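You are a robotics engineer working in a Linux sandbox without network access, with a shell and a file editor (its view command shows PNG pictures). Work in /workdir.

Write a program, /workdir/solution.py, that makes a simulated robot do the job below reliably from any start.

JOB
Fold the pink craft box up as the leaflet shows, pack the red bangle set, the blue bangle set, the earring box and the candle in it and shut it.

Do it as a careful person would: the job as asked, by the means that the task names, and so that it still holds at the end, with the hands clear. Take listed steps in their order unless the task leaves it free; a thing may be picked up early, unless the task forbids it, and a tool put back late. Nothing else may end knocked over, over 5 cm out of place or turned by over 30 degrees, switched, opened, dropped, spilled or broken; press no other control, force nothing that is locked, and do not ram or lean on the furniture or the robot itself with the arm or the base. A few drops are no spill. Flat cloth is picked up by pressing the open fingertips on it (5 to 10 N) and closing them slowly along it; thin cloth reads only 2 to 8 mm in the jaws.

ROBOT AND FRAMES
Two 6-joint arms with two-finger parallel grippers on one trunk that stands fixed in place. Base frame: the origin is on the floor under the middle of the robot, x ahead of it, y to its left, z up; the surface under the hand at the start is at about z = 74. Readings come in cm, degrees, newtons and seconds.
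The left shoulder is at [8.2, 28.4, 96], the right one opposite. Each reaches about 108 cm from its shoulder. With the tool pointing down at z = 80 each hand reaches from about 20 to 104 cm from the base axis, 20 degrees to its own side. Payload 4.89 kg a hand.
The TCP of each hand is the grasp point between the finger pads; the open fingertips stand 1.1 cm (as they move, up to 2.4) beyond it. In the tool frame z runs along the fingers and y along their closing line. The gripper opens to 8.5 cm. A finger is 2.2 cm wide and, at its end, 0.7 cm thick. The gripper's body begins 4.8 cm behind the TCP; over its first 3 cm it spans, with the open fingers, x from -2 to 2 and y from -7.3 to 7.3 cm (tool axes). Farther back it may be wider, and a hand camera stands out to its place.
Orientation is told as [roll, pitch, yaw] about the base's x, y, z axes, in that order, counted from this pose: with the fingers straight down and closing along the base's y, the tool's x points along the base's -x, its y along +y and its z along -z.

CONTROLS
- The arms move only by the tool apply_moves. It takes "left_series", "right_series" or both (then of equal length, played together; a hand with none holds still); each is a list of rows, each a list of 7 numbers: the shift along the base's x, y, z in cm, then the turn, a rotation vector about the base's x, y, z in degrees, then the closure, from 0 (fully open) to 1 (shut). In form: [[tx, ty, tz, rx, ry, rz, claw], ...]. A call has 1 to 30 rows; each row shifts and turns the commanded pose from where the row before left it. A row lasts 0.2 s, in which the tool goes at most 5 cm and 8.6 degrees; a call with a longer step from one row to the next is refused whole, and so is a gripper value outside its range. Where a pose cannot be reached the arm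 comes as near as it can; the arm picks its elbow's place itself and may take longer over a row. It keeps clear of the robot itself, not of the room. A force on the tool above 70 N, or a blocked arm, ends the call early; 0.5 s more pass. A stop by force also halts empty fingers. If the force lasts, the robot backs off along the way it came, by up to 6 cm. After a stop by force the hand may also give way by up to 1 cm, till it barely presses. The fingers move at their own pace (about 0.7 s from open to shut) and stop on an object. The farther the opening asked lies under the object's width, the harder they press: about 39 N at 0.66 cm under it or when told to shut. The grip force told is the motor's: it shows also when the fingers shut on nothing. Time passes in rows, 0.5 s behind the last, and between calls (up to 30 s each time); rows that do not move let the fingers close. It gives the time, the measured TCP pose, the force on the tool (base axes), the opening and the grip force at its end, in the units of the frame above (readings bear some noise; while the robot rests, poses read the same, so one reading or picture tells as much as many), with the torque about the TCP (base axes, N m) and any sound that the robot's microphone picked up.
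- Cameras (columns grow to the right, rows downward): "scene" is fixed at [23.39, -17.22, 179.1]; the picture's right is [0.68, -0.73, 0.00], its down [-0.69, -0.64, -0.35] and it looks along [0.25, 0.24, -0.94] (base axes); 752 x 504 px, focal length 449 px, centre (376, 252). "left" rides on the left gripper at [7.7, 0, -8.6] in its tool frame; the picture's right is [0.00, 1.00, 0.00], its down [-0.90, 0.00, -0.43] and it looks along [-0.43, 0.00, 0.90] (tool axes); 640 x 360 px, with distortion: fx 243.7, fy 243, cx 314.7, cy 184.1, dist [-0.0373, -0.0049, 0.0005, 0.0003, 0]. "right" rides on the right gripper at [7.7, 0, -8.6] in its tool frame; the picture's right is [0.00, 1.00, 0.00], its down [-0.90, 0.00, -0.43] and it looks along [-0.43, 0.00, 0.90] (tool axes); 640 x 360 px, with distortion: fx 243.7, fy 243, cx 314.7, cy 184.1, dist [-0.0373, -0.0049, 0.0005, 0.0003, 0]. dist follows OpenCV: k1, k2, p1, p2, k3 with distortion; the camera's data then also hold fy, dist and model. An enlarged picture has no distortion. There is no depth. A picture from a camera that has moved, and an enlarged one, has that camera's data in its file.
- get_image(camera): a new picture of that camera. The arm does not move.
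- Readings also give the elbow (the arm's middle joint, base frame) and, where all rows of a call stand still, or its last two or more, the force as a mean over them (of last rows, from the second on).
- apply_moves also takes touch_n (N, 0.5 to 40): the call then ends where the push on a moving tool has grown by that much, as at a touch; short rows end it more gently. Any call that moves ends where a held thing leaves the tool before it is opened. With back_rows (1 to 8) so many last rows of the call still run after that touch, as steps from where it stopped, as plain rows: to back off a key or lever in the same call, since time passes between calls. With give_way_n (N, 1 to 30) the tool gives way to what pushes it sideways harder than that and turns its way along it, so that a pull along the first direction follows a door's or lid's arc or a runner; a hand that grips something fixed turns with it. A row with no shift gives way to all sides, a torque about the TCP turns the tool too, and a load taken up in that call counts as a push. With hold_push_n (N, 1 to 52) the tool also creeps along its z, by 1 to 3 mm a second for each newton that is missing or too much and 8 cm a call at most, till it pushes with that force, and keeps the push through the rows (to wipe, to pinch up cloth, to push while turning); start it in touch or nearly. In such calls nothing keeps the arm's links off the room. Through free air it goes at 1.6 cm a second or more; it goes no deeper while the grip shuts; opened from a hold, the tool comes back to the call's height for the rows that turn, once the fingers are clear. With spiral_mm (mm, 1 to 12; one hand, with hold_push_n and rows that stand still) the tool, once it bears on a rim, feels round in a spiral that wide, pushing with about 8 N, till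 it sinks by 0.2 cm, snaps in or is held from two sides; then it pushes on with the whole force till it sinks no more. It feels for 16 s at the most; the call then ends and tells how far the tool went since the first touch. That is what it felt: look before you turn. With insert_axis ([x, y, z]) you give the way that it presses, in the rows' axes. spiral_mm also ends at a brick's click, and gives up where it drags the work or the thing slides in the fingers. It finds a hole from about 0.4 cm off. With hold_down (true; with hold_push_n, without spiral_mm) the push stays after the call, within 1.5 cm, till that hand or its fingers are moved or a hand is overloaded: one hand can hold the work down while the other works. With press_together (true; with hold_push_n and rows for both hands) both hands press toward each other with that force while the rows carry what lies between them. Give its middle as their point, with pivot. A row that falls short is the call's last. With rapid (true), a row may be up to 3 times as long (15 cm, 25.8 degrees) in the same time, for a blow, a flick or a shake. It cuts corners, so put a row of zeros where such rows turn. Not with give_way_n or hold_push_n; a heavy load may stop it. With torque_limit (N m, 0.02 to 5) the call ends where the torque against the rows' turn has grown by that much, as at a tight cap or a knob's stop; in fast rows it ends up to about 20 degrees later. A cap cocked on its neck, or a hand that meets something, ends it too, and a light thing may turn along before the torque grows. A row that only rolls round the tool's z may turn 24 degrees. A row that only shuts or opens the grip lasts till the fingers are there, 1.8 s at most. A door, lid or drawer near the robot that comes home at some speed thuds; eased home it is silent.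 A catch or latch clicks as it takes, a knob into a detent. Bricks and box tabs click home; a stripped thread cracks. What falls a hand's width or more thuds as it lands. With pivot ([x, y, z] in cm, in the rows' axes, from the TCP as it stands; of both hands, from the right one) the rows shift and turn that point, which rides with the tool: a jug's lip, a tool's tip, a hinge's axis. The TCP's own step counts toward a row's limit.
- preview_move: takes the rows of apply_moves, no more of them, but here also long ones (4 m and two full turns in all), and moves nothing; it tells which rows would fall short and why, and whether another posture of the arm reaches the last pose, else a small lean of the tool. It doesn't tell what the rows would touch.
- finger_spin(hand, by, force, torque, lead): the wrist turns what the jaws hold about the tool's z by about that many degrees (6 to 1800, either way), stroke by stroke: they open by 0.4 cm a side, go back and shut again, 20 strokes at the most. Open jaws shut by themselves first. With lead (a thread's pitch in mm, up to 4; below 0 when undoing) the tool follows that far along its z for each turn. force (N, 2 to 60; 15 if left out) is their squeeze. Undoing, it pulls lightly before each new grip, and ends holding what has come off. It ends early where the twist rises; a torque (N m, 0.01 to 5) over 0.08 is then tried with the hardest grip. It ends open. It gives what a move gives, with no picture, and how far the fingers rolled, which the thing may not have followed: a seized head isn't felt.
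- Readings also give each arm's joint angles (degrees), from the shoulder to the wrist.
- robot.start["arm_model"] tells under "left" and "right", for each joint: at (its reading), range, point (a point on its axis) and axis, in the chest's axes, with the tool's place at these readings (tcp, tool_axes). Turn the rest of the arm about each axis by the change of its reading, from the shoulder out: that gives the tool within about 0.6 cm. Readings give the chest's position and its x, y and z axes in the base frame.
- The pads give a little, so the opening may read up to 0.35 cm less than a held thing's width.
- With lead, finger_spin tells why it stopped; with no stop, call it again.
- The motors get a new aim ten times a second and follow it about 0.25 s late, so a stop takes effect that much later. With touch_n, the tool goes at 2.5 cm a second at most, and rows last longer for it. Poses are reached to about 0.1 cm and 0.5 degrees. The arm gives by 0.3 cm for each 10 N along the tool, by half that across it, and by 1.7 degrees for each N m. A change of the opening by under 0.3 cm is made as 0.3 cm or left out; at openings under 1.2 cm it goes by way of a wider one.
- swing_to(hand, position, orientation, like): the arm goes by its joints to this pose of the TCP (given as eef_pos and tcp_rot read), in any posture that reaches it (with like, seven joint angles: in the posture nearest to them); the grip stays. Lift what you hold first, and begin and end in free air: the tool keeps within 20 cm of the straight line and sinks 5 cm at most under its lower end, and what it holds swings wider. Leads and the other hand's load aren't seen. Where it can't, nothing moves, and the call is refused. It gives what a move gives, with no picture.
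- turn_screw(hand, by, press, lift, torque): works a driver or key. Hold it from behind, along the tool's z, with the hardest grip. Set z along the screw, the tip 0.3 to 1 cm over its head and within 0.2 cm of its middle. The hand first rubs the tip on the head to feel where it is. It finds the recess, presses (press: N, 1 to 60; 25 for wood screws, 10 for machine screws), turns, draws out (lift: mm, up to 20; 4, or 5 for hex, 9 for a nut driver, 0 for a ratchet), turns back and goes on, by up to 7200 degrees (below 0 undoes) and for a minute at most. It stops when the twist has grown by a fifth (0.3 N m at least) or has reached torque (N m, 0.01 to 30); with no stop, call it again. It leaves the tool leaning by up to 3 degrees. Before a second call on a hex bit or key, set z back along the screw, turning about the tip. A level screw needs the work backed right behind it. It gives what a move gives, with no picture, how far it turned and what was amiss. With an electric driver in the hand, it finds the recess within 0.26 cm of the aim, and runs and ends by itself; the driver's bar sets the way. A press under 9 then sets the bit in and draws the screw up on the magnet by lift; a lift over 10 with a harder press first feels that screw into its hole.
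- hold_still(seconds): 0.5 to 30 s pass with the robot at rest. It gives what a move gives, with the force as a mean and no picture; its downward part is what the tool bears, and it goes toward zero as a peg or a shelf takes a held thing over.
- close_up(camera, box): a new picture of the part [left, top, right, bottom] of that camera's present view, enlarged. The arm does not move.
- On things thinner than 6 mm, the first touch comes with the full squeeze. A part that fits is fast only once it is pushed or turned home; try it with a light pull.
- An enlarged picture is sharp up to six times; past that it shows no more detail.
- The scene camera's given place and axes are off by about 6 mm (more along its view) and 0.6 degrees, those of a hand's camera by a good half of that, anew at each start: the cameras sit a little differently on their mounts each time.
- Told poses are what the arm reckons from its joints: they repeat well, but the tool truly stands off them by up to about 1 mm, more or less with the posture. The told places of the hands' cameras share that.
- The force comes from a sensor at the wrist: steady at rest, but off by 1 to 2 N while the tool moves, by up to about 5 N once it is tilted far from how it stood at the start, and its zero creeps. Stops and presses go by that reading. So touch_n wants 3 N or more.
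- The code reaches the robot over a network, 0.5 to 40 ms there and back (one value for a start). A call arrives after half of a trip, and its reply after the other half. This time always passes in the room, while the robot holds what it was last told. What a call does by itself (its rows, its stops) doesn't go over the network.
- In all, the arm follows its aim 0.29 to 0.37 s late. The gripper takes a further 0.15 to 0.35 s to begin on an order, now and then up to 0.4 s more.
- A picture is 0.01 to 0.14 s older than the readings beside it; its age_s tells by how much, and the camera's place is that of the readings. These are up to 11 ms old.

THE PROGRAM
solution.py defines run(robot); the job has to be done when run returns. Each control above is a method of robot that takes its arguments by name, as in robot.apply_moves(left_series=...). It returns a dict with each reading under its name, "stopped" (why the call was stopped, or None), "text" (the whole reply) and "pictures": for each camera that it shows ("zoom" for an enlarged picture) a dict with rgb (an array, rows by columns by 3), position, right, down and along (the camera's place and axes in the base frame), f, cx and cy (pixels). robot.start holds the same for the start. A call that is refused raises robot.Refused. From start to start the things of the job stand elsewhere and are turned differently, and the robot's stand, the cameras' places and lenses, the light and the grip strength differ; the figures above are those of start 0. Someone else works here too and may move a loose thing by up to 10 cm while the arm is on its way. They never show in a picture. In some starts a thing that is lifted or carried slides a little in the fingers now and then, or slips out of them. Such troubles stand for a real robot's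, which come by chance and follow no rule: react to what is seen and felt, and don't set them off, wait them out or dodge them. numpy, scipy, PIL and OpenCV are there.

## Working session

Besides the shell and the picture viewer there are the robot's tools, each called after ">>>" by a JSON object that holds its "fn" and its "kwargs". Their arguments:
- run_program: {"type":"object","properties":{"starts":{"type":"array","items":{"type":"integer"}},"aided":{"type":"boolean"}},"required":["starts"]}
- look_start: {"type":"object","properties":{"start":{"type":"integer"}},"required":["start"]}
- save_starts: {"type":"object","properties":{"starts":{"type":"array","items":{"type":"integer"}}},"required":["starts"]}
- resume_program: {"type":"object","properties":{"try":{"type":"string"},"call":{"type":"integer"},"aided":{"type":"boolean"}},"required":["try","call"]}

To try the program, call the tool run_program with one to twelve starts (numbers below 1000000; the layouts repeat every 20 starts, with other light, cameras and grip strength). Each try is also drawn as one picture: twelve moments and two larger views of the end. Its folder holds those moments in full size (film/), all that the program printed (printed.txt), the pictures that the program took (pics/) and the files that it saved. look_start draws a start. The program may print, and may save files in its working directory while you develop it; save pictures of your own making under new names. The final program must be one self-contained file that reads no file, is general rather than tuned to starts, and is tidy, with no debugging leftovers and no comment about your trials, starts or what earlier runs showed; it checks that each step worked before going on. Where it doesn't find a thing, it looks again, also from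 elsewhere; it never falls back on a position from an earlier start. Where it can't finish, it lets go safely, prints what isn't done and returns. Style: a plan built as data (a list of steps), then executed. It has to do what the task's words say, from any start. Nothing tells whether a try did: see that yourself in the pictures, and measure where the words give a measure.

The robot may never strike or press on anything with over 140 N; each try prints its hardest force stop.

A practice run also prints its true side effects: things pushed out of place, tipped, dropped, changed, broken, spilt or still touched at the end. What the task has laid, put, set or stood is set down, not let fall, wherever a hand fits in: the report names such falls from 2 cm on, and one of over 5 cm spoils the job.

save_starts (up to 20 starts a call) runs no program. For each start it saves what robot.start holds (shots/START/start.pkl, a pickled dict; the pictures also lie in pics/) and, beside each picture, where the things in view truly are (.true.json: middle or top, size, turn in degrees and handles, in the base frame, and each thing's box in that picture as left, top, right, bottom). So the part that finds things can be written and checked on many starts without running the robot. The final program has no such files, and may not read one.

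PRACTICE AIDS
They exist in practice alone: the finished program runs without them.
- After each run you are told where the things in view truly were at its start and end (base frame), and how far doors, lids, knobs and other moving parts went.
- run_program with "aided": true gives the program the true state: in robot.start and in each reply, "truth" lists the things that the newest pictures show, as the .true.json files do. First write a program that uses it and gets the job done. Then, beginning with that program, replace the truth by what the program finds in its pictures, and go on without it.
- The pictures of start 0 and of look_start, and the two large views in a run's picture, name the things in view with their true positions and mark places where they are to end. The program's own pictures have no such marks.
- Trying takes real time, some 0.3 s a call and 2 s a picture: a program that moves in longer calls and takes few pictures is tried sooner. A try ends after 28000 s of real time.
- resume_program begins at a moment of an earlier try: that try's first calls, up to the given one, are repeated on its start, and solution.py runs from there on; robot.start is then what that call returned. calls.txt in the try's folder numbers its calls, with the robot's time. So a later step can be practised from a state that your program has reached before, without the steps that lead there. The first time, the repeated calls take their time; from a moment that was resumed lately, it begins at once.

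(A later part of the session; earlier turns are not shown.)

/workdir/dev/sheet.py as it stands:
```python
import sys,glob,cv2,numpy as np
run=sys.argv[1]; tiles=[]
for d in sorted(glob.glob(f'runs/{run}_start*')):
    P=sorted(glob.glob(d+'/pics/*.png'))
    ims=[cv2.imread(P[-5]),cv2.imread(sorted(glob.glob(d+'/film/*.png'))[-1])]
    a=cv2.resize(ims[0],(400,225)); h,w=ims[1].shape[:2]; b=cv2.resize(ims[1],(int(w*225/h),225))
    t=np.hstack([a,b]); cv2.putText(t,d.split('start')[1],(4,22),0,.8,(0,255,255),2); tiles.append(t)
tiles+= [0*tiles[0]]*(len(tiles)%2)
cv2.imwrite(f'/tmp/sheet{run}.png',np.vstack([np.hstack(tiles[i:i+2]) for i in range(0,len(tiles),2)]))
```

View /tmp/sheet069.png

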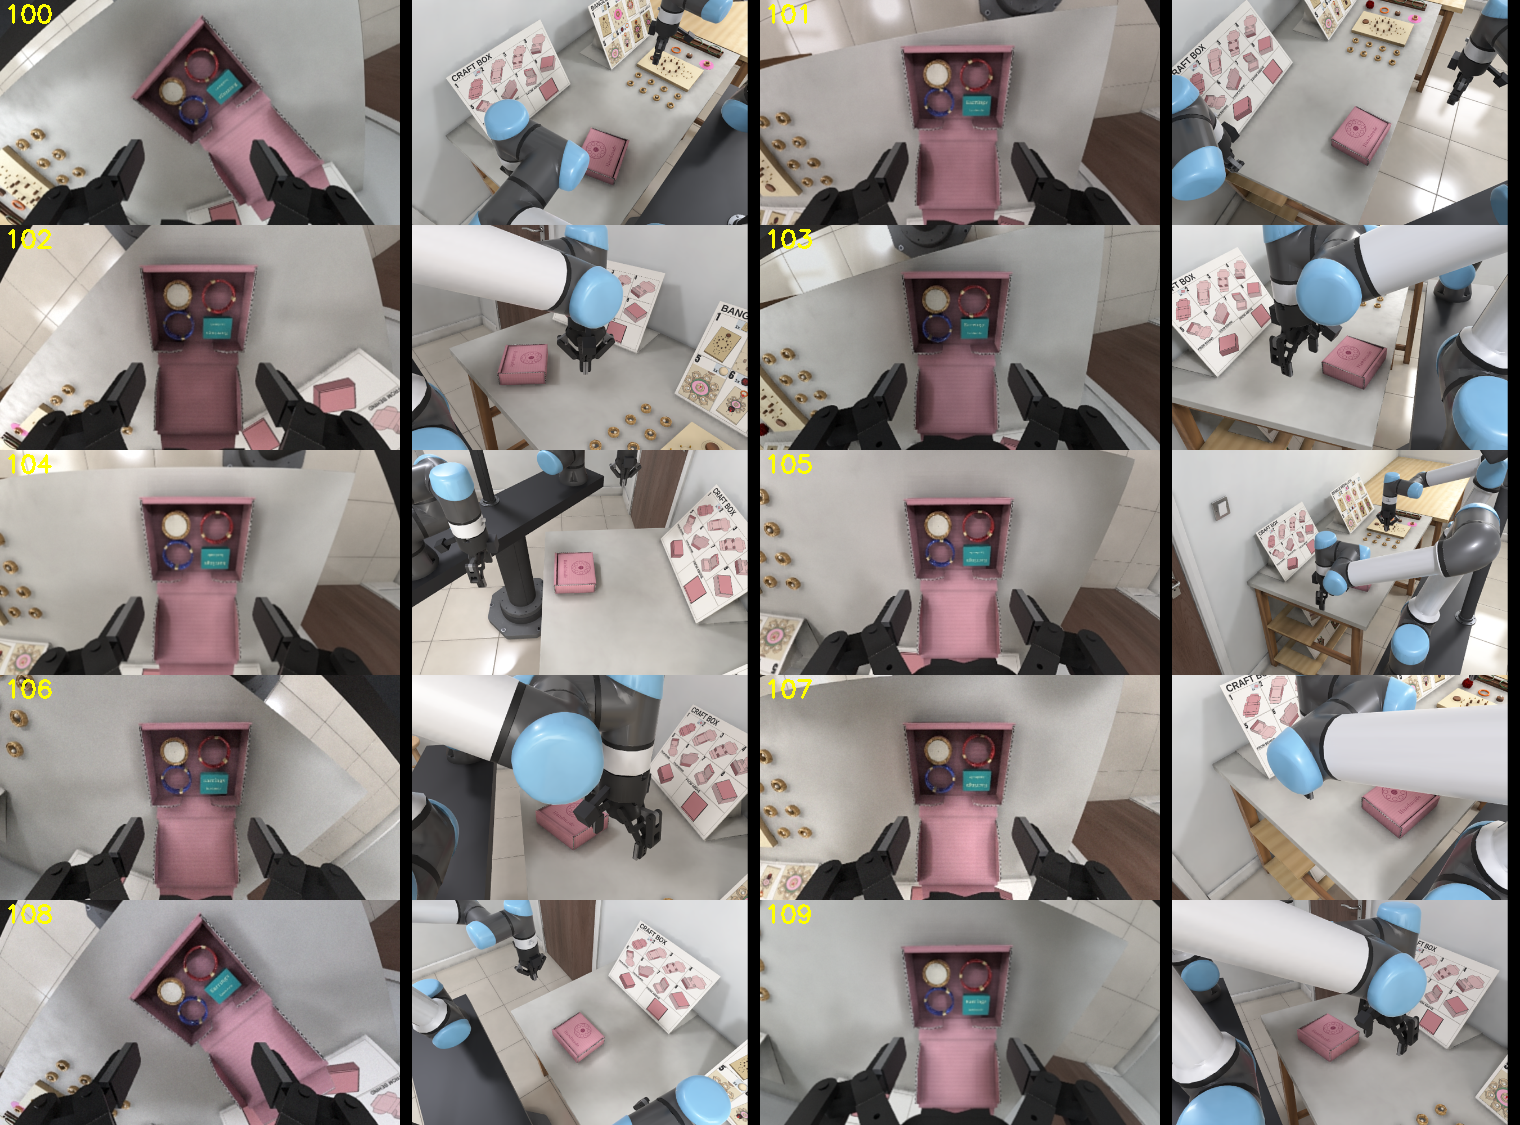

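>>> {"fn": "run_program", "kwargs": {"starts": [110,111,112,113,114,115,116,117,118,119]}}

```text
start 110: the program ran to its end; ended at 611 s after 319 calls; force stops 0; side effects: none; picture: runs/070_start110/film.png
truly, at the start (base frame, cm): pink craft box middle [37.0, -4.0, 74.1], turned -69.0 degrees; bangle set middle [32.7, 15.5, 74.9], turned -164.0 degrees; pink craft box inside top [37.2, -4.0, 74.3], turned -69.0 degrees; bangle set middle [44.1, -25.5, 74.9], turned 6.0 degrees; earring box middle [42.7, 20.0, 74.9], turned -140.0 degrees; candle middle [30.9, -28.9, 74.9], turned -1.0 degrees; pink craft box lid flap middle [62.0, 5.6, 74.1], turned to 0.0 degrees (shut 90.0, open 0.0); light switch rocker middle [88.3, 30.0, 119.3], turned to 7.0 degrees (shut -7.0, open 7.0); pink craft box left lid wing middle [51.0, 11.4, 74.1], turned to 0.0 degrees (shut 90.0, open 0.0); pearl coil middle [50.6, -43.4, 74.5], turned 170.0 degrees; medallion leaflet middle [71.7, -66.0, 87.3], turned -90.0 degrees; pearl coil middle [50.6, -50.0, 74.5], turned -80.0 degrees; pink craft box lid middle [54.1, 2.6, 74.1], turned to 0.0 degrees (shut 90.0, open 0.0); craft box leaflet middle [79.3, -7.4, 87.3], turned -91.0 degrees; pearl coil middle [44.0, -43.4, 74.5], turned 40.0 degrees; pearl coil middle [44.0, -50.0, 74.5], turned -150.0 degrees
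truly, at the end (base frame, cm): pink craft box middle [33.8, -5.4, 74.1], turned -70.0 degrees; pink craft box inside top [34.0, -5.4, 74.3], turned -70.0 degrees; pearl coil middle [44.0, -43.4, 74.5], turned 40.0 degrees; pearl coil middle [37.4, -43.4, 74.5], turned 110.0 degrees; pearl coil middle [50.6, -43.4, 74.5], turned 170.0 degrees; pearl coil middle [30.8, -43.4, 74.5], turned -50.0 degrees; pearl coil middle [44.0, -50.0, 74.5], turned -150.0 degrees; pearl coil middle [37.4, -50.0, 74.5], turned 5.0 degrees; pink craft box right side middle [36.6, -13.1, 76.4], turned to 89.6 degrees (shut 90.0, open 0.0); pink craft box right lid wing middle [36.9, -12.4, 76.8], turned to 93.9 degrees (shut 90.0, open 0.0); pearl coil middle [50.6, -50.0, 74.5], turned -80.0 degrees; pearl coil middle [30.8, -50.0, 74.5], turned 80.0 degrees; pink craft box lid middle [34.5, -5.2, 78.5], turned to 94.3 degrees (shut 90.0, open 0.0); pink craft box wall top middle [27.4, -7.8, 78.6], turned to 91.5 degrees (shut 90.0, open 0.0); pink craft box lid flap middle [28.2, -7.5, 76.4], turned to 85.2 degrees (shut 90.0, open 0.0); pink craft box inner wall middle [27.7, -7.7, 76.4], turned to 87.6 degrees (shut 90.0, open 0.0)
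truly, parts that move: pink craft box lid flap turns from 90 (shut) to 0 (open) degrees: 0 at the start, 0 to 113.2 on the way, 85.2 at the end; light switch rocker turns from -7 (shut) to 7 (open) degrees: 7 at the start, 7 to 7 on the way, 7 at the end; pink craft box left lid wing turns from 90 (shut) to 0 (open) degrees: 0 at the start, 0 to 172 on the way, 95 at the end; pink craft box lid turns from 90 (shut) to 0 (open) degrees: 0 at the start, -0.2 to 94.3 on the way, 94.3 at the end; pink craft box left back ear turns from 90 (shut) to 0 (open) degrees: 0 at the start, -9.2 to 155.1 on the way, 89.7 at the end; pink craft box left side turns from 90 (shut) to 0 (open) degrees: 0 at the start, 0 to 139.1 on the way, 89.9 at the end; pink craft box right front ear turns from 90 (shut) to 0 (open) degrees: -0 at the start, -10.3 to 126 on the way, 89.6 at the end; pink craft box right side turns from 90 (shut) to 0 (open) degrees: 0 at the start, 0 to 139.6 on the way, 89.6 at the end
The box is folded, packed and shut.

start 111: the program ran to its end; ended at 569 s after 307 calls; force stops 0; side effects: none; picture: runs/070_start111/film.png
truly, at the start (base frame, cm): pink craft box middle [45.1, -3.6, 74.1], turned -62.0 degrees; bangle set middle [41.8, 24.1, 74.9], turned -2.0 degrees; pink craft box inside top [45.2, -3.6, 74.3], turned -62.0 degrees; bangle set middle [68.4, -28.2, 74.9], turned 19.0 degrees; earring box middle [50.7, 23.1, 74.9], turned 168.0 degrees; candle middle [53.4, -22.3, 74.9], turned 169.0 degrees; pink craft box left lid wing middle [57.1, 13.4, 74.1], turned to 0.0 degrees (shut 90.0, open 0.0); pink craft box right side middle [50.0, -12.8, 74.1], turned to 0.0 degrees (shut 90.0, open 0.0); pearl coil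 middle [54.0, -38.4, 74.5], turned 40.0 degrees; pearl coil middle [60.6, -38.4, 74.5], turned 170.0 degrees; pink craft box right back ear middle [58.2, -8.4, 74.1], turned to 0.0 degrees (shut 90.0, open 0.0); pink craft box lid flap middle [68.7, 9.0, 74.1], turned to 0.0 degrees (shut 90.0, open 0.0); pink craft box right front ear middle [41.4, -17.4, 74.1], turned to -0.0 degrees (shut 90.0, open 0.0); pearl coil middle [47.4, -38.4, 74.5], turned 110.0 degrees; pearl coil middle [40.8, -38.4, 74.5], turned -50.0 degrees; pearl coil middle [54.0, -45.0, 74.5], turned -150.0 degrees
truly, at the end (base frame, cm): pink craft box middle [42.1, -5.6, 74.1], turned -62.0 degrees; pearl coil middle [40.8, -38.4, 74.5], turned -50.0 degrees; pearl coil middle [47.4, -38.4, 74.5], turned 110.0 degrees; pearl coil middle [40.8, -45.0, 74.5], turned 80.0 degrees; pearl coil middle [54.0, -38.4, 74.5], turned 40.0 degrees; pearl coil middle [47.4, -45.0, 74.5], turned 5.0 degrees; pearl coil middle [54.0, -45.0, 74.5], turned -150.0 degrees; pink craft box right side middle [45.9, -12.9, 76.4], turned to 89.7 degrees (shut 90.0, open 0.0); pearl coil middle [60.6, -38.4, 74.5], turned 170.0 degrees; pink craft box wall top middle [36.1, -8.8, 78.6], turned to 90.7 degrees (shut 90.0, open 0.0); pearl coil middle [60.6, -45.0, 74.5], turned -80.0 degrees; pink craft box front wall middle [35.8, -9.0, 76.4], turned to 89.4 degrees (shut 90.0, open 0.0); pink craft box inner wall middle [36.4, -8.7, 76.4], turned to 88.4 degrees (shut 90.0, open 0.0); pink craft box lid flap middle [36.8, -8.4, 76.4], turned to 85.2 degrees (shut 90.0, open 0.0); pink craft box lid middle [42.8, -5.3, 78.4], turned to 94.4 degrees (shut 90.0, open 0.0); gluing board middle [51.8, -58.0, 75.5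], turned -90.0 degrees
truly, parts that move: pink craft box left lid wing turns from 90 (shut) to 0 (open) degrees: 0 at the start, 0 to 172 on the way, 93.6 at the end; pink craft box right side turns from 90 (shut) to 0 (open) degrees: 0 at the start, 0 to 140.6 on the way, 89.7 at the end; pink craft box right back ear turns from 90 (shut) to 0 (open) degrees: 0 at the start, -12.3 to 153.3 on the way, 90 at the end; pink craft box lid flap turns from 90 (shut) to 0 (open) degrees: 0 at the start, 0 to 113.3 on the way, 85.2 at the end; pink craft box right front ear turns from 90 (shut) to 0 (open) degrees: -0 at the start, -12.3 to 125.2 on the way, 89.6 at the end; pink craft box left back ear turns from 90 (shut) to 0 (open) degrees: 0 at the start, -9 to 154.9 on the way, 89.4 at the end; pink craft box left side turns from 90 (shut) to 0 (open) degrees: 0 at the start, 0 to 139 on the way, 90.5 at the end; pink craft box back wall turns from 90 (shut) to 0 (open) degrees: -0 at the start, -1 to 91 on the way, 87.3 at the end
The box is folded, packed and shut.

start 112: the program ran to its end; ended at 562 s after 309 calls; force stops 0; side effects: none; picture: runs/070_start112/film.png
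truly, at the start (base frame, cm): pink craft box middle [42.3, -1.2, 74.1], turned -83.0 degrees; bangle set middle [36.8, 20.6, 74.9], turned -83.0 degrees; pink craft box inside top [42.4, -1.2, 74.3], turned -83.0 degrees; bangle set middle [44.8, -21.1, 74.9], turned 2.0 degrees; earring box middle [61.6, 22.7, 74.9], turned 50.0 degrees; candle middle [52.2, -26.2, 74.9], turned -102.0 degrees; pearl coil middle [55.6, -38.4, 74.5], turned 170.0 degrees; pink craft box left lid wing middle [59.6, 10.3, 74.1], turned to 0.0 degrees (shut 90.0, open 0.0); pink craft box right lid wing middle [61.9, -8.3, 74.1], turned to 0.0 degrees (shut 90.0, open 0.0); pearl coil middle [49.0, -38.4, 74.5], turned 40.0 degrees; pink craft box right back ear middle [52.8, -10.4, 74.1], turned to 0.0 degrees (shut 90.0, open 0.0); pearl coil middle [55.6, -45.0, 74.5], turned -80.0 degrees; craft box leaflet middle [84.9, 0.0, 87.3], turned -90.0 degrees; pink craft box lid flap middle [68.8, 2.0, 74.1], turned to 0.0 degrees (shut 90.0, open 0.0); pearl coil middle [49.0, -45.0, 74.5], turned -150.0 degrees; pink craft box left back ear middle [50.3, 10.2, 74.1], turned to 0.0 degrees (shut 90.0, open 0.0)
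truly, at the end (base frame, cm): pink craft box middle [38.9, -1.4, 74.1], turned -83.0 degrees; pink craft box inside top [39.1, -1.4, 74.3], turned -83.0 degrees; pearl coil middle [42.4, -38.4, 74.5], turned 110.0 degrees; pearl coil middle [35.8, -38.4, 74.5], turned -50.0 degrees; pearl coil middle [49.0, -38.4, 74.5], turned 40.0 degrees; pearl coil middle [42.4, -45.0, 74.5], turned 5.0 degrees; pearl coil middle [35.8, -45.0, 74.5], turned 80.0 degrees; pearl coil middle [49.0, -45.0, 74.5], turned -150.0 degrees; pearl coil middle [55.6, -38.4, 74.5], turned 170.0 degrees; pearl coil middle [55.6, -45.0, 74.5], turned -80.0 degrees; pink craft box right side middle [40.0, -9.5, 76.4], turned to 89.9 degrees (shut 90.0, open 0.0); pink craft box right lid wing middle [40.4, -8.9, 76.6], turned to 93.1 degrees (shut 90.0, open 0.0); pink craft box left side middle [37.9, 6.6, 76.4], turned to 90.9 degrees (shut 90.0, open 0.0); gluing board middle [46.8, -58.0, 75.5], turned -90.0 degrees; pink craft box lid middle [39.6, -1.3, 78.3], turned to 95.3 degrees (shut 90.0, open 0.0); pink craft box wall top middle [32.1, -2.3, 78.6], turned to 90.7 degrees (shut 90.0, open 0.0)
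truly, parts that move: pink craft box left lid wing turns from 90 (shut) to 0 (open) degrees: 0 at the start, 0 to 172 on the way, 93.4 at the end; pink craft box right lid wing turns from 90 (shut) to 0 (open) degrees: 0 at the start, 0 to 171.4 on the way, 93.1 at the end; pink craft box right back ear turns from 90 (shut) to 0 (open) degrees: 0 at the start, -8.3 to 150.3 on the way, 89.4 at the end; pink craft box lid flap turns from 90 (shut) to 0 (open) degrees: 0 at the start, 0 to 113.4 on the way, 84.3 at the end; pink craft box left back ear turns from 90 (shut) to 0 (open) degrees: 0 at the start, -9.6 to 155.2 on the way, 89.4 at the end; pink craft box left side turns from 90 (shut) to 0 (open) degrees: 0 at the start, 0 to 139.3 on the way, 90.9 at the end; pink craft box left front ear turns from 90 (shut) to 0 (open) degrees: -0 at the start, -9.6 to 127.5 on the way, 89.6 at the end; pink craft box right side turns from 90 (shut) to 0 (open) degrees: 0 at the start, 0 to 138.7 on the way, 89.9 at the end
The box is folded, packed and shut.

start 113: the program ran to its end; ended at 587 s after 314 calls; force stops 0; side effects: none; picture: runs/070_start113/film.png
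truly, at the start (base frame, cm): pink craft box middle [45.0, -3.9, 74.1], turned -106.0 degrees; bangle set middle [43.2, 19.2, 74.9], turned 11.0 degrees; pink craft box inside top [45.2, -3.9, 74.3], turned -106.0 degrees; bangle set middle [53.9, -27.3, 74.9], turned 81.0 degrees; earring box middle [52.4, 16.2, 74.9], turned 41.0 degrees; candle middle [36.0, -28.7, 74.9], turned 152.0 degrees; pearl coil middle [55.6, -45.0, 74.5], turned -80.0 degrees; pearl coil middle [55.6, -38.4, 74.5], turned 170.0 degrees; medallion leaflet middle [76.7, -61.0, 87.3], turned -90.0 degrees; pink craft box left side middle [47.8, 6.2, 74.1], turned to 0.0 degrees (shut 90.0, open 0.0); pink craft box left back ear middle [56.8, 3.6, 74.1], turned to 0.0 degrees (shut 90.0, open 0.0); pearl coil middle [49.0, -45.0, 74.5], turned -150.0 degrees; pearl coil middle [49.0, -38.4, 74.5], turned 40.0 degrees; pink craft box left front ear middle [38.5, 8.7, 74.1], turned to -0.0 degrees (shut 90.0, open 0.0); pink craft box left lid wing middle [65.4, 0.2, 74.1], turned to 0.0 degrees (shut 90.0, open 0.0); pearl coil middle [42.4, -45.0, 74.5], turned 5.0 degrees
truly, at the end (base frame, cm): pearl coil middle [42.4, -38.4, 74.5], turned 110.0 degrees; pearl coil middle [35.8, -38.4, 74.5], turned -50.0 degrees; pearl coil middle [49.0, -38.4, 74.5], turned 40.0 degrees; pearl coil middle [42.4, -45.0, 74.5], turned 5.0 degrees; pearl coil middle [35.8, -45.0, 74.5], turned 80.0 degrees; pearl coil middle [49.0, -45.0, 74.5], turned -150.0 degrees; pearl coil middle [55.6, -38.4, 74.5], turned 170.0 degrees; pearl coil middle [55.6, -45.0, 74.5], turned -80.0 degrees; pink craft box right side middle [39.3, -10.3, 76.4], turned to 90.3 degrees (shut 90.0, open 0.0); gluing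 board middle [46.8, -58.0, 75.5], turned -90.0 degrees; pink craft box left side middle [43.4, 5.5, 76.4], turned to 89.9 degrees (shut 90.0, open 0.0); pink craft box lid middle [42.1, -2.6, 78.3], turned to 95.2 degrees (shut 90.0, open 0.0); pink craft box wall top middle [34.7, -0.7, 78.7], turned to 89.8 degrees (shut 90.0, open 0.0); pink craft box lid flap middle [35.5, -0.9, 76.2], turned to 83.9 degrees (shut 90.0, open 0.0); pink craft box front wall middle [34.4, -0.6, 76.4], turned to 89.4 degrees (shut 90.0, open 0.0)
truly, parts that move: pink craft box left side turns from 90 (shut) to 0 (open) degrees: 0 at the start, 0 to 139.2 on the way, 89.9 at the end; pink craft box left back ear turns from 90 (shut) to 0 (open) degrees: 0 at the start, -9.4 to 154.1 on the way, 89.5 at the end; pink craft box left front ear turns from 90 (shut) to 0 (open) degrees: -0 at the start, -9.4 to 127 on the way, 89.6 at the end; pink craft box left lid wing turns from 90 (shut) to 0 (open) degrees: 0 at the start, 0 to 172 on the way, 93.6 at the end; pink craft box right back ear turns from 90 (shut) to 0 (open) degrees: 0 at the start, -12.3 to 153.2 on the way, 89.5 at the end; pink craft box right side turns from 90 (shut) to 0 (open) degrees: 0 at the start, 0 to 140.6 on the way, 90.3 at the end; pink craft box back wall turns from 90 (shut) to 0 (open) degrees: -0 at the start, -0.5 to 91 on the way, 87.4 at the end; pink craft box front wall turns from 90 (shut) to 0 (open) degrees: -0 at the start, -0.1 to 90.8 on the way, 89.4 at the end
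The box is folded, packed and shut.

start 114: the program ran to its end; ended at 615 s after 321 calls; force stops 0; side effects: none; picture: runs/070_start114/film.png
truly, at the start (base frame, cm): pink craft box middle [44.6, 8.8, 74.1], turned -129.0 degrees; bangle set middle [31.4, 25.5, 74.9], turned -123.0 degrees; pink craft box inside top [44.7, 8.7, 74.3], turned -129.0 degrees; bangle set middle [53.5, -24.3, 74.9], turned -10.0 degrees; earring box middle [52.2, 26.4, 74.9], turned -78.0 degrees; candle middle [34.9, -19.0, 74.9], turned 169.0 degrees; pink craft box lid flap middle [65.4, -8.1, 74.1], turned to 0.0 degrees (shut 90.0, open 0.0); pink craft box left side middle [51.1, 16.9, 74.1], turned to 0.0 degrees (shut 90.0, open 0.0); pink craft box left front ear middle [43.6, 23.0, 74.1], turned to -0.0 degrees (shut 90.0, open 0.0); pink craft box right lid wing middle [53.1, -10.2, 74.1], turned to 0.0 degrees (shut 90.0, open 0.0); pink craft box left back ear middle [58.4, 11.0, 74.1], turned to 0.0 degrees (shut 90.0, open 0.0); pink craft box lid middle [58.8, -2.7, 74.1], turned to 0.0 degrees (shut 90.0, open 0.0); pearl coil middle [55.6, -33.4, 74.5], turned 170.0 degrees; pearl coil middle [49.0, -33.4, 74.5], turned 40.0 degrees; pink craft box front wall middle [37.2, 14.7, 74.1], turned to -0.0 degrees (shut 90.0, open 0.0); pink craft box left lid wing middle [64.9, 4.4, 74.1], turned to 0.0 degrees (shut 90.0, open 0.0)
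truly, at the end (base frame, cm): pink craft box inside top [44.6, 10.3, 74.3], turned -128.0 degrees; pearl coil middle [42.4, -33.4, 74.5], turned 110.0 degrees; pearl coil middle [35.8, -33.4, 74.5], turned -50.0 degrees; pearl coil middle [42.4, -40.0, 74.5], turned 5.0 degrees; pearl coil middle [49.0, -33.4, 74.5], turned 40.0 degrees; pearl coil middle [35.8, -40.0, 74.5], turned 80.0 degrees; pearl coil middle [49.0, -40.0, 74.5], turned -150.0 degrees; pink craft box wall top middle [39.0, 14.6, 78.7], turned to 89.8 degrees (shut 90.0, open 0.0); pearl coil middle [55.6, -33.4, 74.5], turned 170.0 degrees; pink craft box left side middle [49.5, 16.8, 76.4], turned to 89.8 degrees (shut 90.0, open 0.0); pearl coil middle [55.6, -40.0, 74.5], turned -80.0 degrees; pink craft box front wall middle [38.8, 14.8, 76.4], turned to 89.4 degrees (shut 90.0, open 0.0); pink craft box lid flap middle [39.7, 14.1, 76.2], turned to 84.4 degrees (shut 90.0, open 0.0); pink craft box lid middle [45.0, 10.0, 78.3], turned to 95.2 degrees (shut 90.0, open 0.0); gluing board middle [46.8, -53.0, 75.5], turned -90.0 degrees; pink craft box back wall middle [50.1, 5.9, 76.4], turned to 87.4 degrees (shut 90.0, open 0.0)
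truly, parts that move: pink craft box lid flap turns from 90 (shut) to 0 (open) degrees: 0 at the start, 0 to 112.6 on the way, 84.4 at the end; pink craft box left side turns from 90 (shut) to 0 (open) degrees: 0 at the start, 0 to 139.9 on the way, 89.8 at the end; pink craft box left front ear turns from 90 (shut) to 0 (open) degrees: -0 at the start, -10.7 to 126.2 on the way, 89.6 at the end; pink craft box right lid wing turns from 90 (shut) to 0 (open) degrees: 0 at the start, 0 to 172 on the way, 94.3 at the end; pink craft box left back ear turns from 90 (shut) to 0 (open) degrees: 0 at the start, -10.7 to 152.5 on the way, 89.4 at the end; pink craft box lid turns from 90 (shut) to 0 (open) degrees: 0 at the start, -0.3 to 95.2 on the way, 95.2 at the end; pink craft box front wall turns from 90 (shut) to 0 (open) degrees: -0 at the start, -0 to 90.7 on the way, 89.4 at the end; pink craft box left lid wing turns from 90 (shut) to 0 (open) degrees: 0 at the start, 0 to 172 on the way, 94.2 at the end
The box is folded, packed and shut.

start 115: the program ran to its end; ended at 606 s after 310 calls; force stops 0; side effects: none; picture: runs/070_start115/film.png
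truly, at the start (base frame, cm): pink craft box middle [49.8, 5.3, 74.1], turned -88.0 degrees; bangle set middle [55.4, 24.5, 74.9], turned 65.0 degrees; pink craft box inside top [50.0, 5.3, 74.3], turned -88.0 degrees; bangle set middle [58.6, -15.5, 74.9], turned 103.0 degrees; earring box middle [34.5, 22.5, 74.9], turned -76.0 degrees; candle middle [37.0, -16.7, 74.9], turned 38.0 degrees; pearl coil middle [60.6, -38.4, 74.5], turned 170.0 degrees; pearl coil middle [54.0, -38.4, 74.5], turned 40.0 degrees; pink craft box right back ear middle [59.5, -4.8, 74.1], turned to 0.0 degrees (shut 90.0, open 0.0); pink craft box right lid wing middle [68.7, -3.5, 74.1], turned to 0.0 degrees (shut 90.0, open 0.0); pink craft box left lid wing middle [68.1, 15.3, 74.1], turned to 0.0 degrees (shut 90.0, open 0.0); pearl coil middle [60.6, -45.0, 74.5], turned -80.0 degrees; pink craft box left back ear middle [58.9, 16.0, 74.1], turned to 0.0 degrees (shut 90.0, open 0.0); pearl coil middle [47.4, -38.4, 74.5], turned 110.0 degrees; pearl coil middle [54.0, -45.0, 74.5], turned -150.0 degrees; pink craft box right side middle [50.2, -5.1, 74.1], turned to 0.0 degrees (shut 90.0, open 0.0)
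truly, at the end (base frame, cm): pink craft box middle [46.6, 5.5, 74.1], turned -88.0 degrees; pink craft box inside top [46.7, 5.5, 74.3], turned -88.0 degrees; pearl coil middle [40.8, -38.4, 74.5], turned -50.0 degrees; pearl coil middle [47.4, -38.4, 74.5], turned 110.0 degrees; pearl coil middle [40.8, -45.0, 74.5], turned 80.0 degrees; pearl coil middle [47.4, -45.0, 74.5], turned 5.0 degrees; pearl coil middle [54.0, -38.4, 74.5], turned 40.0 degrees; pearl coil middle [54.0, -45.0, 74.5], turned -150.0 degrees; pink craft box left side middle [46.2, 13.6, 76.4], turned to 89.4 degrees (shut 90.0, open 0.0); pink craft box left lid wing middle [46.6, 13.1, 76.7], turned to 93.1 degrees (shut 90.0, open 0.0); pearl coil middle [60.6, -38.4, 74.5], turned 170.0 degrees; pearl coil middle [60.6, -45.0, 74.5], turned -80.0 degrees; pink craft box wall top middle [39.7, 5.2, 78.7], turned to 89.2 degrees (shut 90.0, open 0.0); pink craft box lid middle [47.1, 5.5, 78.4], turned to 93.0 degrees (shut 90.0, open 0.0); pink craft box inner wall middle [40.1, 5.2, 76.4], turned to 89.9 degrees (shut 90.0, open 0.0); pink craft box lid flap middle [40.5, 5.2, 76.3], turned to 87.1 degrees (shut 90.0, open 0.0)
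truly, parts that move: pink craft box right back ear turns from 90 (shut) to 0 (open) degrees: 0 at the start, -10.1 to 152.2 on the way, 89.5 at the end; pink craft box right lid wing turns from 90 (shut) to 0 (open) degrees: 0 at the start, 0 to 171.6 on the way, 93.8 at the end; pink craft box left lid wing turns from 90 (shut) to 0 (open) degrees: 0 at the start, 0 to 170.9 on the way, 93.1 at the end; pink craft box left back ear turns from 90 (shut) to 0 (open) degrees: 0 at the start, -9.1 to 154.6 on the way, 89.5 at the end; pink craft box right side turns from 90 (shut) to 0 (open) degrees: 0 at the start, 0 to 139.5 on the way, 89.4 at the end; pink craft box left front ear turns from 90 (shut) to 0 (open) degrees: -0 at the start, -9.2 to 126.1 on the way, 89.6 at the end; pink craft box left side turns from 90 (shut) to 0 (open) degrees: 0 at the start, 0 to 139.1 on the way, 89.4 at the end; pink craft box front wall turns from 90 (shut) to 0 (open) degrees: -0 at the start, -0 to 90.6 on the way, 89.3 at the end
The box is folded, packed and shut.

start 116: the program ran to its end; ended at 618 s after 318 calls; force stops 0; side effects: none; picture: runs/070_start116/film.png
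truly, at the start (base frame, cm): pink craft box middle [45.7, 5.5, 74.1], turned -120.0 degrees; bangle set middle [57.6, 28.0, 74.9], turned -134.0 degrees; pink craft box inside top [45.8, 5.4, 74.3], turned -120.0 degrees; bangle set middle [57.7, -22.4, 74.9], turned 147.0 degrees; earring box middle [40.9, 27.3, 74.9], turned 85.0 degrees; candle middle [41.0, -14.9, 74.9], turned 43.0 degrees; pink craft box right lid wing middle [57.1, -11.9, 74.1], turned to 0.0 degrees (shut 90.0, open 0.0); pink craft box left side middle [50.9, 14.5, 74.1], turned to 0.0 degrees (shut 90.0, open 0.0); pink craft box left front ear middle [42.5, 19.3, 74.1], turned to -0.0 degrees (shut 90.0, open 0.0); pink craft box right back ear middle [48.6, -8.2, 74.1], turned to 0.0 degrees (shut 90.0, open 0.0); pink craft box lid middle [61.6, -3.6, 74.1], turned to -0.0 degrees (shut 90.0, open 0.0); pink craft box left back ear middle [59.0, 9.8, 74.1], turned to 0.0 degrees (shut 90.0, open 0.0); pink craft box back wall middle [53.9, 0.8, 74.1], turned to -0.0 degrees (shut 90.0, open 0.0); pink craft box lid flap middle [68.9, -7.8, 74.1], turned to 0.0 degrees (shut 90.0, open 0.0); pink craft box right side middle [40.5, -3.6, 74.1], turned to 0.0 degrees (shut 90.0, open 0.0); pearl coil middle [54.0, -33.4, 74.5], turned 40.0 degrees
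truly, at the end (base frame, cm): pearl coil middle [40.8, -33.4, 74.5], turned -50.0 degrees; pearl coil middle [47.4, -33.4, 74.5], turned 110.0 degrees; pearl coil middle [40.8, -40.0, 74.5], turned 80.0 degrees; pearl coil middle [47.4, -40.0, 74.5], turned 5.0 degrees; pearl coil middle [54.0, -33.4, 74.5], turned 40.0 degrees; pearl coil middle [54.0, -40.0, 74.5], turned -150.0 degrees; pink craft box left side middle [46.8, 14.4, 76.4], turned to 89.6 degrees (shut 90.0, open 0.0); pearl coil middle [60.6, -33.4, 74.5], turned 170.0 degrees; pink craft box wall top middle [36.8, 10.5, 78.7], turned to 89.5 degrees (shut 90.0, open 0.0); pearl coil middle [60.6, -40.0, 74.5], turned -80.0 degrees; pink craft box front wall middle [36.5, 10.7, 76.4], turned to 89.3 degrees (shut 90.0, open 0.0); gluing board middle [51.8, -53.0, 75.5], turned -90.0 degrees; pink craft box lid middle [43.4, 6.9, 78.4], turned to 94.9 degrees (shut 90.0, open 0.0); pink craft box back wall middle [49.2, 3.7, 76.4], turned to 87.6 degrees (shut 90.0, open 0.0); pink craft box right side middle [38.9, 0.1, 76.4], turned to 89.6 degrees (shut 90.0, open 0.0); pink centre piece middle [39.8, -67.5, 74.5], turned -90.0 degrees
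truly, parts that move: pink craft box right lid wing turns from 90 (shut) to 0 (open) degrees: 0 at the start, 0 to 172 on the way, 94.6 at the end; pink craft box left side turns from 90 (shut) to 0 (open) degrees: 0 at the start, 0 to 138.9 on the way, 89.6 at the end; pink craft box left front ear turns from 90 (shut) to 0 (open) degrees: -0 at the start, -8.7 to 127.6 on the way, 89.6 at the end; pink craft box right back ear turns from 90 (shut) to 0 (open) degrees: 0 at the start, -13.4 to 154.7 on the way, 89.4 at the end; pink craft box lid turns from 90 (shut) to 0 (open) degrees: -0 at the start, -0.3 to 94.9 on the way, 94.9 at the end; pink craft box left back ear turns from 90 (shut) to 0 (open) degrees: 0 at the start, -8.7 to 151.4 on the way, 89.4 at the end; pink craft box back wall turns from 90 (shut) to 0 (open) degrees: -0 at the start, -0.9 to 91.1 on the way, 87.6 at the end; pink craft box lid flap turns from 90 (shut) to 0 (open) degrees: 0 at the start, 0 to 114.3 on the way, 84.7 at the end
The box is folded, packed and shut.

start 117: the program ran to its end; ended at 608 s after 326 calls; force stops 0; side effects: none; picture: runs/070_start117/film.png
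truly, at the start (base frame, cm): pink craft box middle [37.4, -8.1, 74.1], turned -110.0 degrees; bangle set middle [31.6, 13.9, 74.9], turned -52.0 degrees; pink craft box inside top [37.6, -8.2, 74.3], turned -110.0 degrees; bangle set middle [36.2, -28.9, 74.9], turned 6.0 degrees; earring box middle [50.7, 11.0, 74.9], turned -63.0 degrees; candle middle [50.7, -39.5, 74.9], turned -81.0 degrees; pearl coil middle [50.6, -48.4, 74.5], turned 170.0 degrees; medallion leaflet middle [71.7, -71.0, 87.3], turned -90.0 degrees; pink craft box left back ear middle [49.8, -1.5, 74.1], turned to 0.0 degrees (shut 90.0, open 0.0); pearl coil middle [50.6, -55.0, 74.5], turned -80.0 degrees; pink craft box left lid wing middle [58.1, -5.6, 74.1], turned to 0.0 degrees (shut 90.0, open 0.0); pink craft box left side middle [41.0, 1.7, 74.1], turned to 0.0 degrees (shut 90.0, open 0.0); pearl coil middle [44.0, -48.4, 74.5], turned 40.0 degrees; craft box leaflet middle [80.0, -9.8, 87.3], turned -90.0 degrees; pearl coil middle [44.0, -55.0, 74.5], turned -150.0 degrees; pink craft box right lid wing middle [51.7, -23.3, 74.1], turned to 0.0 degrees (shut 90.0, open 0.0)
truly, at the end (base frame, cm): pearl coil middle [44.0, -48.4, 74.5], turned 40.0 degrees; pearl coil middle [37.4, -48.4, 74.5], turned 110.0 degrees; pearl coil middle [50.6, -48.4, 74.5], turned 170.0 degrees; pearl coil middle [30.8, -48.4, 74.5], turned -50.0 degrees; pink craft box right side middle [31.4, -14.5, 76.4], turned to 89.5 degrees (shut 90.0, open 0.0); pearl coil middle [44.0, -55.0, 74.5], turned -150.0 degrees; pink craft box back wall middle [41.0, -9.2, 76.4], turned to 88.9 degrees (shut 90.0, open 0.0); pearl coil middle [37.4, -55.0, 74.5], turned 5.0 degrees; pearl coil middle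 [50.6, -55.0, 74.5], turned -80.0 degrees; pink craft box lid middle [34.7, -7.0, 78.4], turned to 93.7 degrees (shut 90.0, open 0.0); pearl coil middle [30.8, -55.0, 74.5], turned 80.0 degrees; pink craft box wall top middle [27.7, -4.5, 78.7], turned to 90.1 degrees (shut 90.0, open 0.0); pink craft box inner wall middle [28.1, -4.6, 76.4], turned to 89.0 degrees (shut 90.0, open 0.0); pink craft box front wall middle [27.4, -4.4, 76.4], turned to 89.4 degrees (shut 90.0, open 0.0); pink craft box left side middle [36.9, 0.9, 76.4], turned to 89.6 degrees (shut 90.0, open 0.0); gluing board middle [41.8, -68.0, 75.5], turned -90.0 degrees
truly, parts that move: pink craft box left back ear turns from 90 (shut) to 0 (open) degrees: 0 at the start, -11.1 to 156.5 on the way, 89.5 at the end; pink craft box left lid wing turns from 90 (shut) to 0 (open) degrees: 0 at the start, 0 to 172 on the way, 93.6 at the end; pink craft box left side turns from 90 (shut) to 0 (open) degrees: 0 at the start, 0 to 140 on the way, 89.6 at the end; pink craft box right lid wing turns from 90 (shut) to 0 (open) degrees: 0 at the start, 0 to 172 on the way, 94.3 at the end; pink craft box left front ear turns from 90 (shut) to 0 (open) degrees: -0 at the start, -11.1 to 129.7 on the way, 89.6 at the end; pink craft box right back ear turns from 90 (shut) to 0 (open) degrees: 0 at the start, -11.5 to 150.5 on the way, 89.5 at the end; pink craft box right side turns from 90 (shut) to 0 (open) degrees: 0 at the start, 0 to 140.2 on the way, 89.5 at the end; pink craft box back wall turns from 90 (shut) to 0 (open) degrees: -0 at the start, -0.6 to 91.1 on the way, 88.9 at the end
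The box is folded, packed and shut.

start 118: the program ran to its end; ended at 632 s after 330 calls; force stops 0; side effects: none; picture: runs/070_start118/film.png
truly, at the start (base frame, cm): pink craft box middle [37.6, 5.6, 74.1], turned -121.0 degrees; bangle set middle [27.3, 27.2, 74.9], turned -147.0 degrees; pink craft box inside top [37.8, 5.5, 74.3], turned -121.0 degrees; bangle set middle [45.9, -25.1, 74.9], turned -2.0 degrees; earring box middle [47.1, 28.0, 74.9], turned 50.0 degrees; candle middle [29.9, -17.0, 74.9], turned 104.0 degrees; pink craft box right lid wing middle [48.8, -12.0, 74.1], turned to 0.0 degrees (shut 90.0, open 0.0); pink craft box lid flap middle [60.6, -8.1, 74.1], turned to 0.0 degrees (shut 90.0, open 0.0); pink craft box lid middle [53.4, -3.8, 74.1], turned to 0.0 degrees (shut 90.0, open 0.0); pearl coil middle [50.6, -33.4, 74.5], turned 170.0 degrees; pink craft box right back ear middle [40.4, -8.2, 74.1], turned to 0.0 degrees (shut 90.0, open 0.0); pearl coil middle [44.0, -33.4, 74.5], turned 40.0 degrees; pink craft box back wall middle [45.7, 0.7, 74.1], turned to -0.0 degrees (shut 90.0, open 0.0); pink craft box left back ear middle [51.0, 9.7, 74.1], turned to 0.0 degrees (shut 90.0, open 0.0); pink craft box left side middle [43.0, 14.5, 74.1], turned to 0.0 degrees (shut 90.0, open 0.0); pearl coil middle [37.4, -33.4, 74.5], turned 110.0 degrees
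truly, at the end (base frame, cm): pearl coil middle [44.0, -33.4, 74.5], turned 40.0 degrees; pearl coil middle [37.4, -33.4, 74.5], turned 110.0 degrees; pearl coil middle [44.0, -40.0, 74.5], turned -150.0 degrees; pearl coil middle [37.4, -40.0, 74.5], turned 5.0 degrees; pearl coil middle [50.6, -33.4, 74.5], turned 170.0 degrees; pearl coil middle [50.6, -40.0, 74.5], turned -80.0 degrees; pearl coil middle [30.8, -33.4, 74.5], turned -50.0 degrees; pearl coil middle [30.8, -40.0, 74.5], turned 80.0 degrees; pink craft box left side middle [41.4, 12.9, 76.4], turned to 90.2 degrees (shut 90.0, open 0.0); gluing board middle [41.8, -53.0, 75.5], turned -90.0 degrees; pink craft box wall top middle [31.3, 9.4, 78.6], turned to 92.1 degrees (shut 90.0, open 0.0); pink craft box front wall middle [31.0, 9.6, 76.4], turned to 89.4 degrees (shut 90.0, open 0.0); pink craft box inner wall middle [31.7, 9.2, 76.4], turned to 87.0 degrees (shut 90.0, open 0.0); pink craft box lid middle [37.8, 5.6, 78.3], turned to 95.4 degrees (shut 90.0, open 0.0); pink craft box back wall middle [43.4, 2.2, 76.4], turned to 87.4 degrees (shut 90.0, open 0.0); pink craft box right side middle [33.0, -1.1, 76.4], turned to 90.5 degrees (shut 90.0, open 0.0)
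truly, parts that move: pink craft box right lid wing turns from 90 (shut) to 0 (open) degrees: 0 at the start, 0 to 172 on the way, 94.4 at the end; pink craft box lid flap turns from 90 (shut) to 0 (open) degrees: 0 at the start, 0 to 114.4 on the way, 84.2 at the end; pink craft box lid turns from 90 (shut) to 0 (open) degrees: 0 at the start, -0.2 to 95.4 on the way, 95.4 at the end; pink craft box right back ear turns from 90 (shut) to 0 (open) degrees: 0 at the start, -10 to 153.9 on the way, 89.4 at the end; pink craft box back wall turns from 90 (shut) to 0 (open) degrees: -0 at the start, -0.6 to 91.1 on the way, 87.4 at the end; pink craft box left back ear turns from 90 (shut) to 0 (open) degrees: 0 at the start, -9.9 to 154.2 on the way, 89.4 at the end; pink craft box left side turns from 90 (shut) to 0 (open) degrees: 0 at the start, 0 to 139.3 on the way, 90.2 at the end; pink craft box left front ear turns from 90 (shut) to 0 (open) degrees: -0 at the start, -9.9 to 127.6 on the way, 89.6 at the end
The box is folded, packed and shut.

start 119: the program ran to its end; ended at 588 s after 318 calls; force stops 0; side effects: none; picture: runs/070_start119/film.png
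truly, at the start (base frame, cm): pink craft box middle [56.6, -2.5, 74.1], turned -65.0 degrees; bangle set middle [47.0, 13.7, 74.9], turned -46.0 degrees; pink craft box inside top [56.7, -2.4, 74.3], turned -65.0 degrees; bangle set middle [73.6, -16.3, 74.9], turned 116.0 degrees; earring box middle [55.9, 25.8, 74.9], turned -96.0 degrees; candle middle [59.9, -23.3, 74.9], turned 17.0 degrees; pink craft box left back ear middle [60.6, 10.9, 74.1], turned to 0.0 degrees (shut 90.0, open 0.0); pink craft box left side middle [52.1, 7.0, 74.1], turned to 0.0 degrees (shut 90.0, open 0.0); pearl coil middle [77.2, -33.7, 74.5], turned -5.0 degrees; pearl coil middle [81.9, -38.3, 74.5], turned 125.0 degrees; pink craft box left lid wing middle [69.4, 14.0, 74.1], turned to 0.0 degrees (shut 90.0, open 0.0); pearl coil middle [81.9, -29.0, 74.5], turned 155.0 degrees; pink craft box left front ear middle [43.4, 2.8, 74.1], turned to -0.0 degrees (shut 90.0, open 0.0); pink craft box back wall middle [65.1, 1.6, 74.1], turned to -0.0 degrees (shut 90.0, open 0.0); pearl coil middle [86.5, -33.7, 74.5], turned 50.0 degrees; pink craft box lid middle [73.1, 5.4, 74.1], turned to 0.0 degrees (shut 90.0, open 0.0)
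truly, at the end (base frame, cm): pink craft box middle [53.2, -4.5, 74.1], turned -66.0 degrees; pink craft box wall top middle [46.9, -7.3, 78.7], turned to 88.1 degrees (shut 90.0, open 0.0); pink craft box right side middle [56.5, -12.0, 76.4], turned to 89.4 degrees (shut 90.0, open 0.0); pink craft box right lid wing middle [56.5, -11.3, 76.6], turned to 92.8 degrees (shut 90.0, open 0.0); pink craft box front wall middle [46.6, -7.4, 76.4], turned to 89.3 degrees (shut 90.0, open 0.0); pink craft box inner wall middle [47.3, -7.1, 76.5], turned to 91.0 degrees (shut 90.0, open 0.0); pink craft box lid middle [53.7, -4.3, 78.3], turned to 92.9 degrees (shut 90.0, open 0.0); pink craft box left side middle [49.9, 3.0, 76.4], turned to 89.4 degrees (shut 90.0, open 0.0); pink craft box back wall middle [59.7, -1.6, 76.4], turned to 89.9 degrees (shut 90.0, open 0.0); pearl coil middle [77.2, -33.7, 74.5], turned -5.0 degrees; craft box leaflet middle [84.8, 28.2, 87.3], turned -45.0 degrees
truly, parts that move: pink craft box left back ear turns from 90 (shut) to 0 (open) degrees: 0 at the start, -9.5 to 154.5 on the way, 89.6 at the end; pink craft box left side turns from 90 (shut) to 0 (open) degrees: 0 at the start, 0 to 139.3 on the way, 89.4 at the end; pink craft box left lid wing turns from 90 (shut) to 0 (open) degrees: 0 at the start, 0 to 171.6 on the way, 93 at the end; pink craft box left front ear turns from 90 (shut) to 0 (open) degrees: -0 at the start, -9.6 to 126.8 on the way, 89.6 at the end; pink craft box back wall turns from 90 (shut) to 0 (open) degrees: -0 at the start, -0.7 to 91.1 on the way, 89.9 at the end; pink craft box lid turns from 90 (shut) to 0 (open) degrees: 0 at the start, -0.2 to 92.9 on the way, 92.9 at the end; pink craft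 box right front ear turns from 90 (shut) to 0 (open) degrees: -0 at the start, -8.6 to 126.9 on the way, 89.6 at the end; pink craft box right side turns from 90 (shut) to 0 (open) degrees: 0 at the start, 0 to 138.9 on the way, 89.4 at the end
The box is folded, packed and shut.
```

```bash
cd /workdir && python dev/sheet.py 070; cp solution.py /workdir/solution_v1_20of20.txt
```

```text
(no output)
```

View /tmp/sheet070.png

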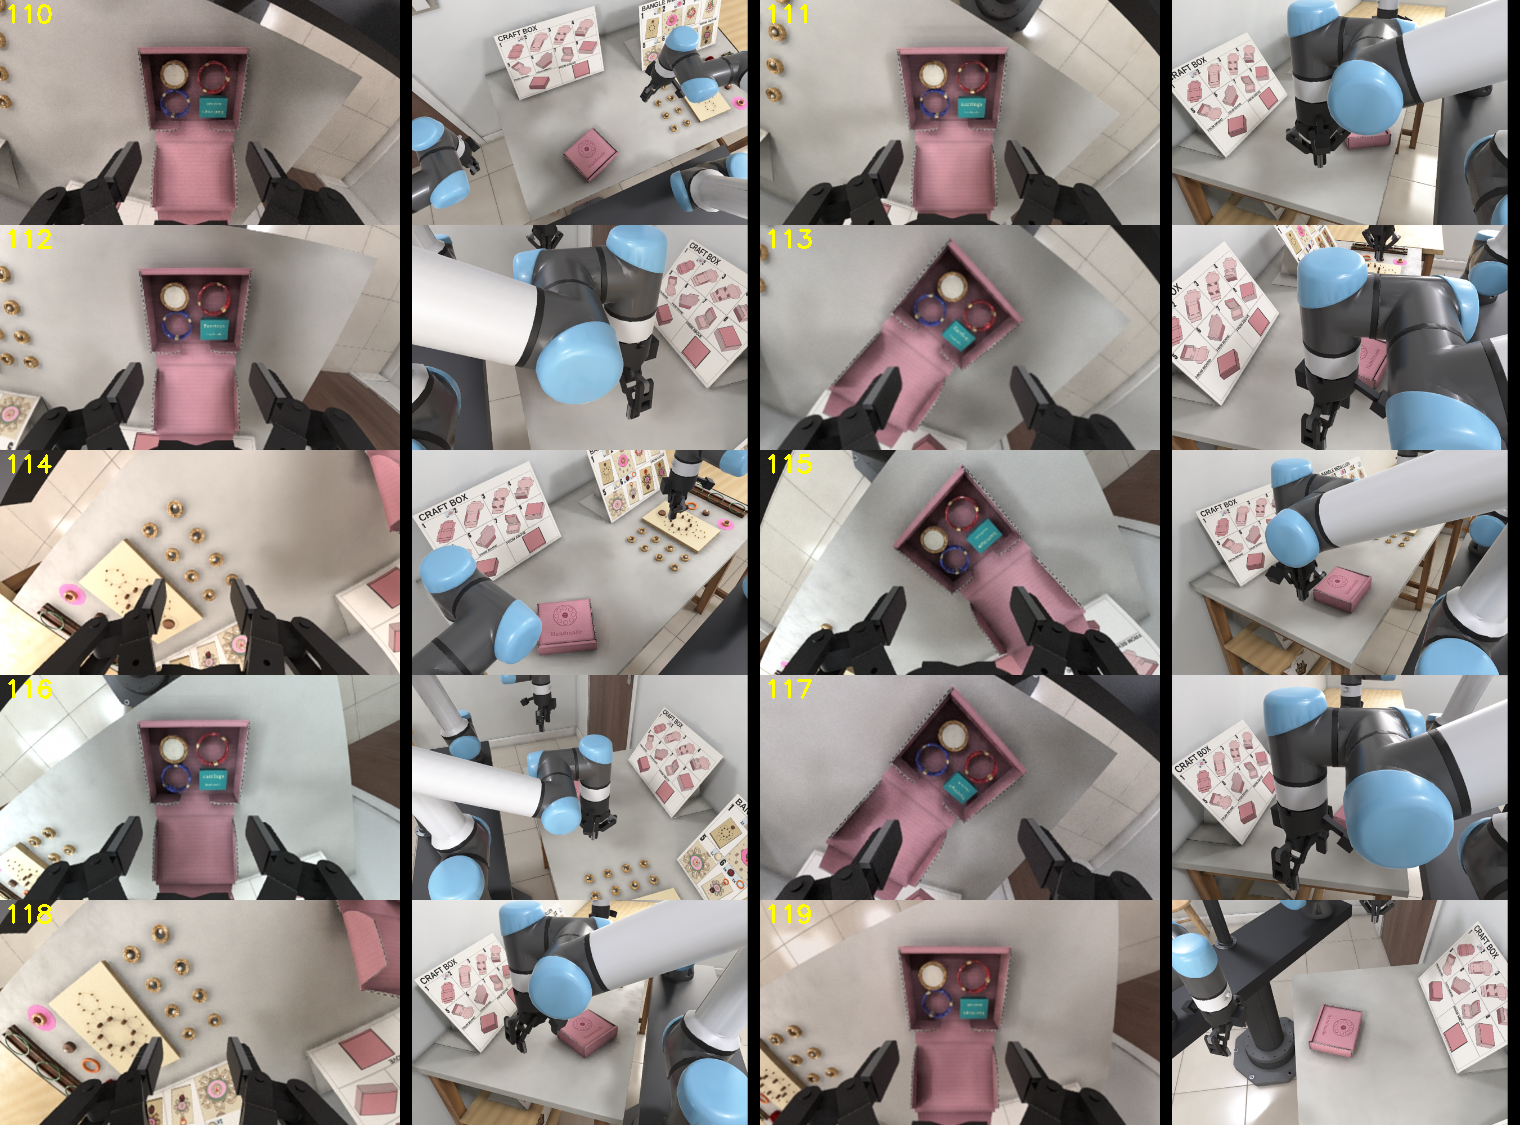

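```bash
cd /workdir && python - <<'E'
import glob,cv2,numpy as np
T=[]
def add(f,l):
    a=cv2.resize(cv2.imread(f),(384,216)); cv2.putText(a,l,(4,22),0,.7,(0,255,255),2); T.append(a)
for s in (114,118):
    P=sorted(glob.glob(f'runs/070_start{s}/pics/*.png')); add(P[-7],f'{s} packed')
for d in ['069_start105']+[f'070_start{s}' for s in (111,112,113,116,117,118)]:
    P=sorted(glob.glob(f'runs/{d}/pics/*.png')); add(P[-2],d[-3:]+' L'); add(P[-1],d[-3:]+' R')
cv2.imwrite('/tmp/s2.png',np.vstack([np.hstack(T[i:i+4]) for i in range(0,16,4)]))
E
```

```text
(no output)
```

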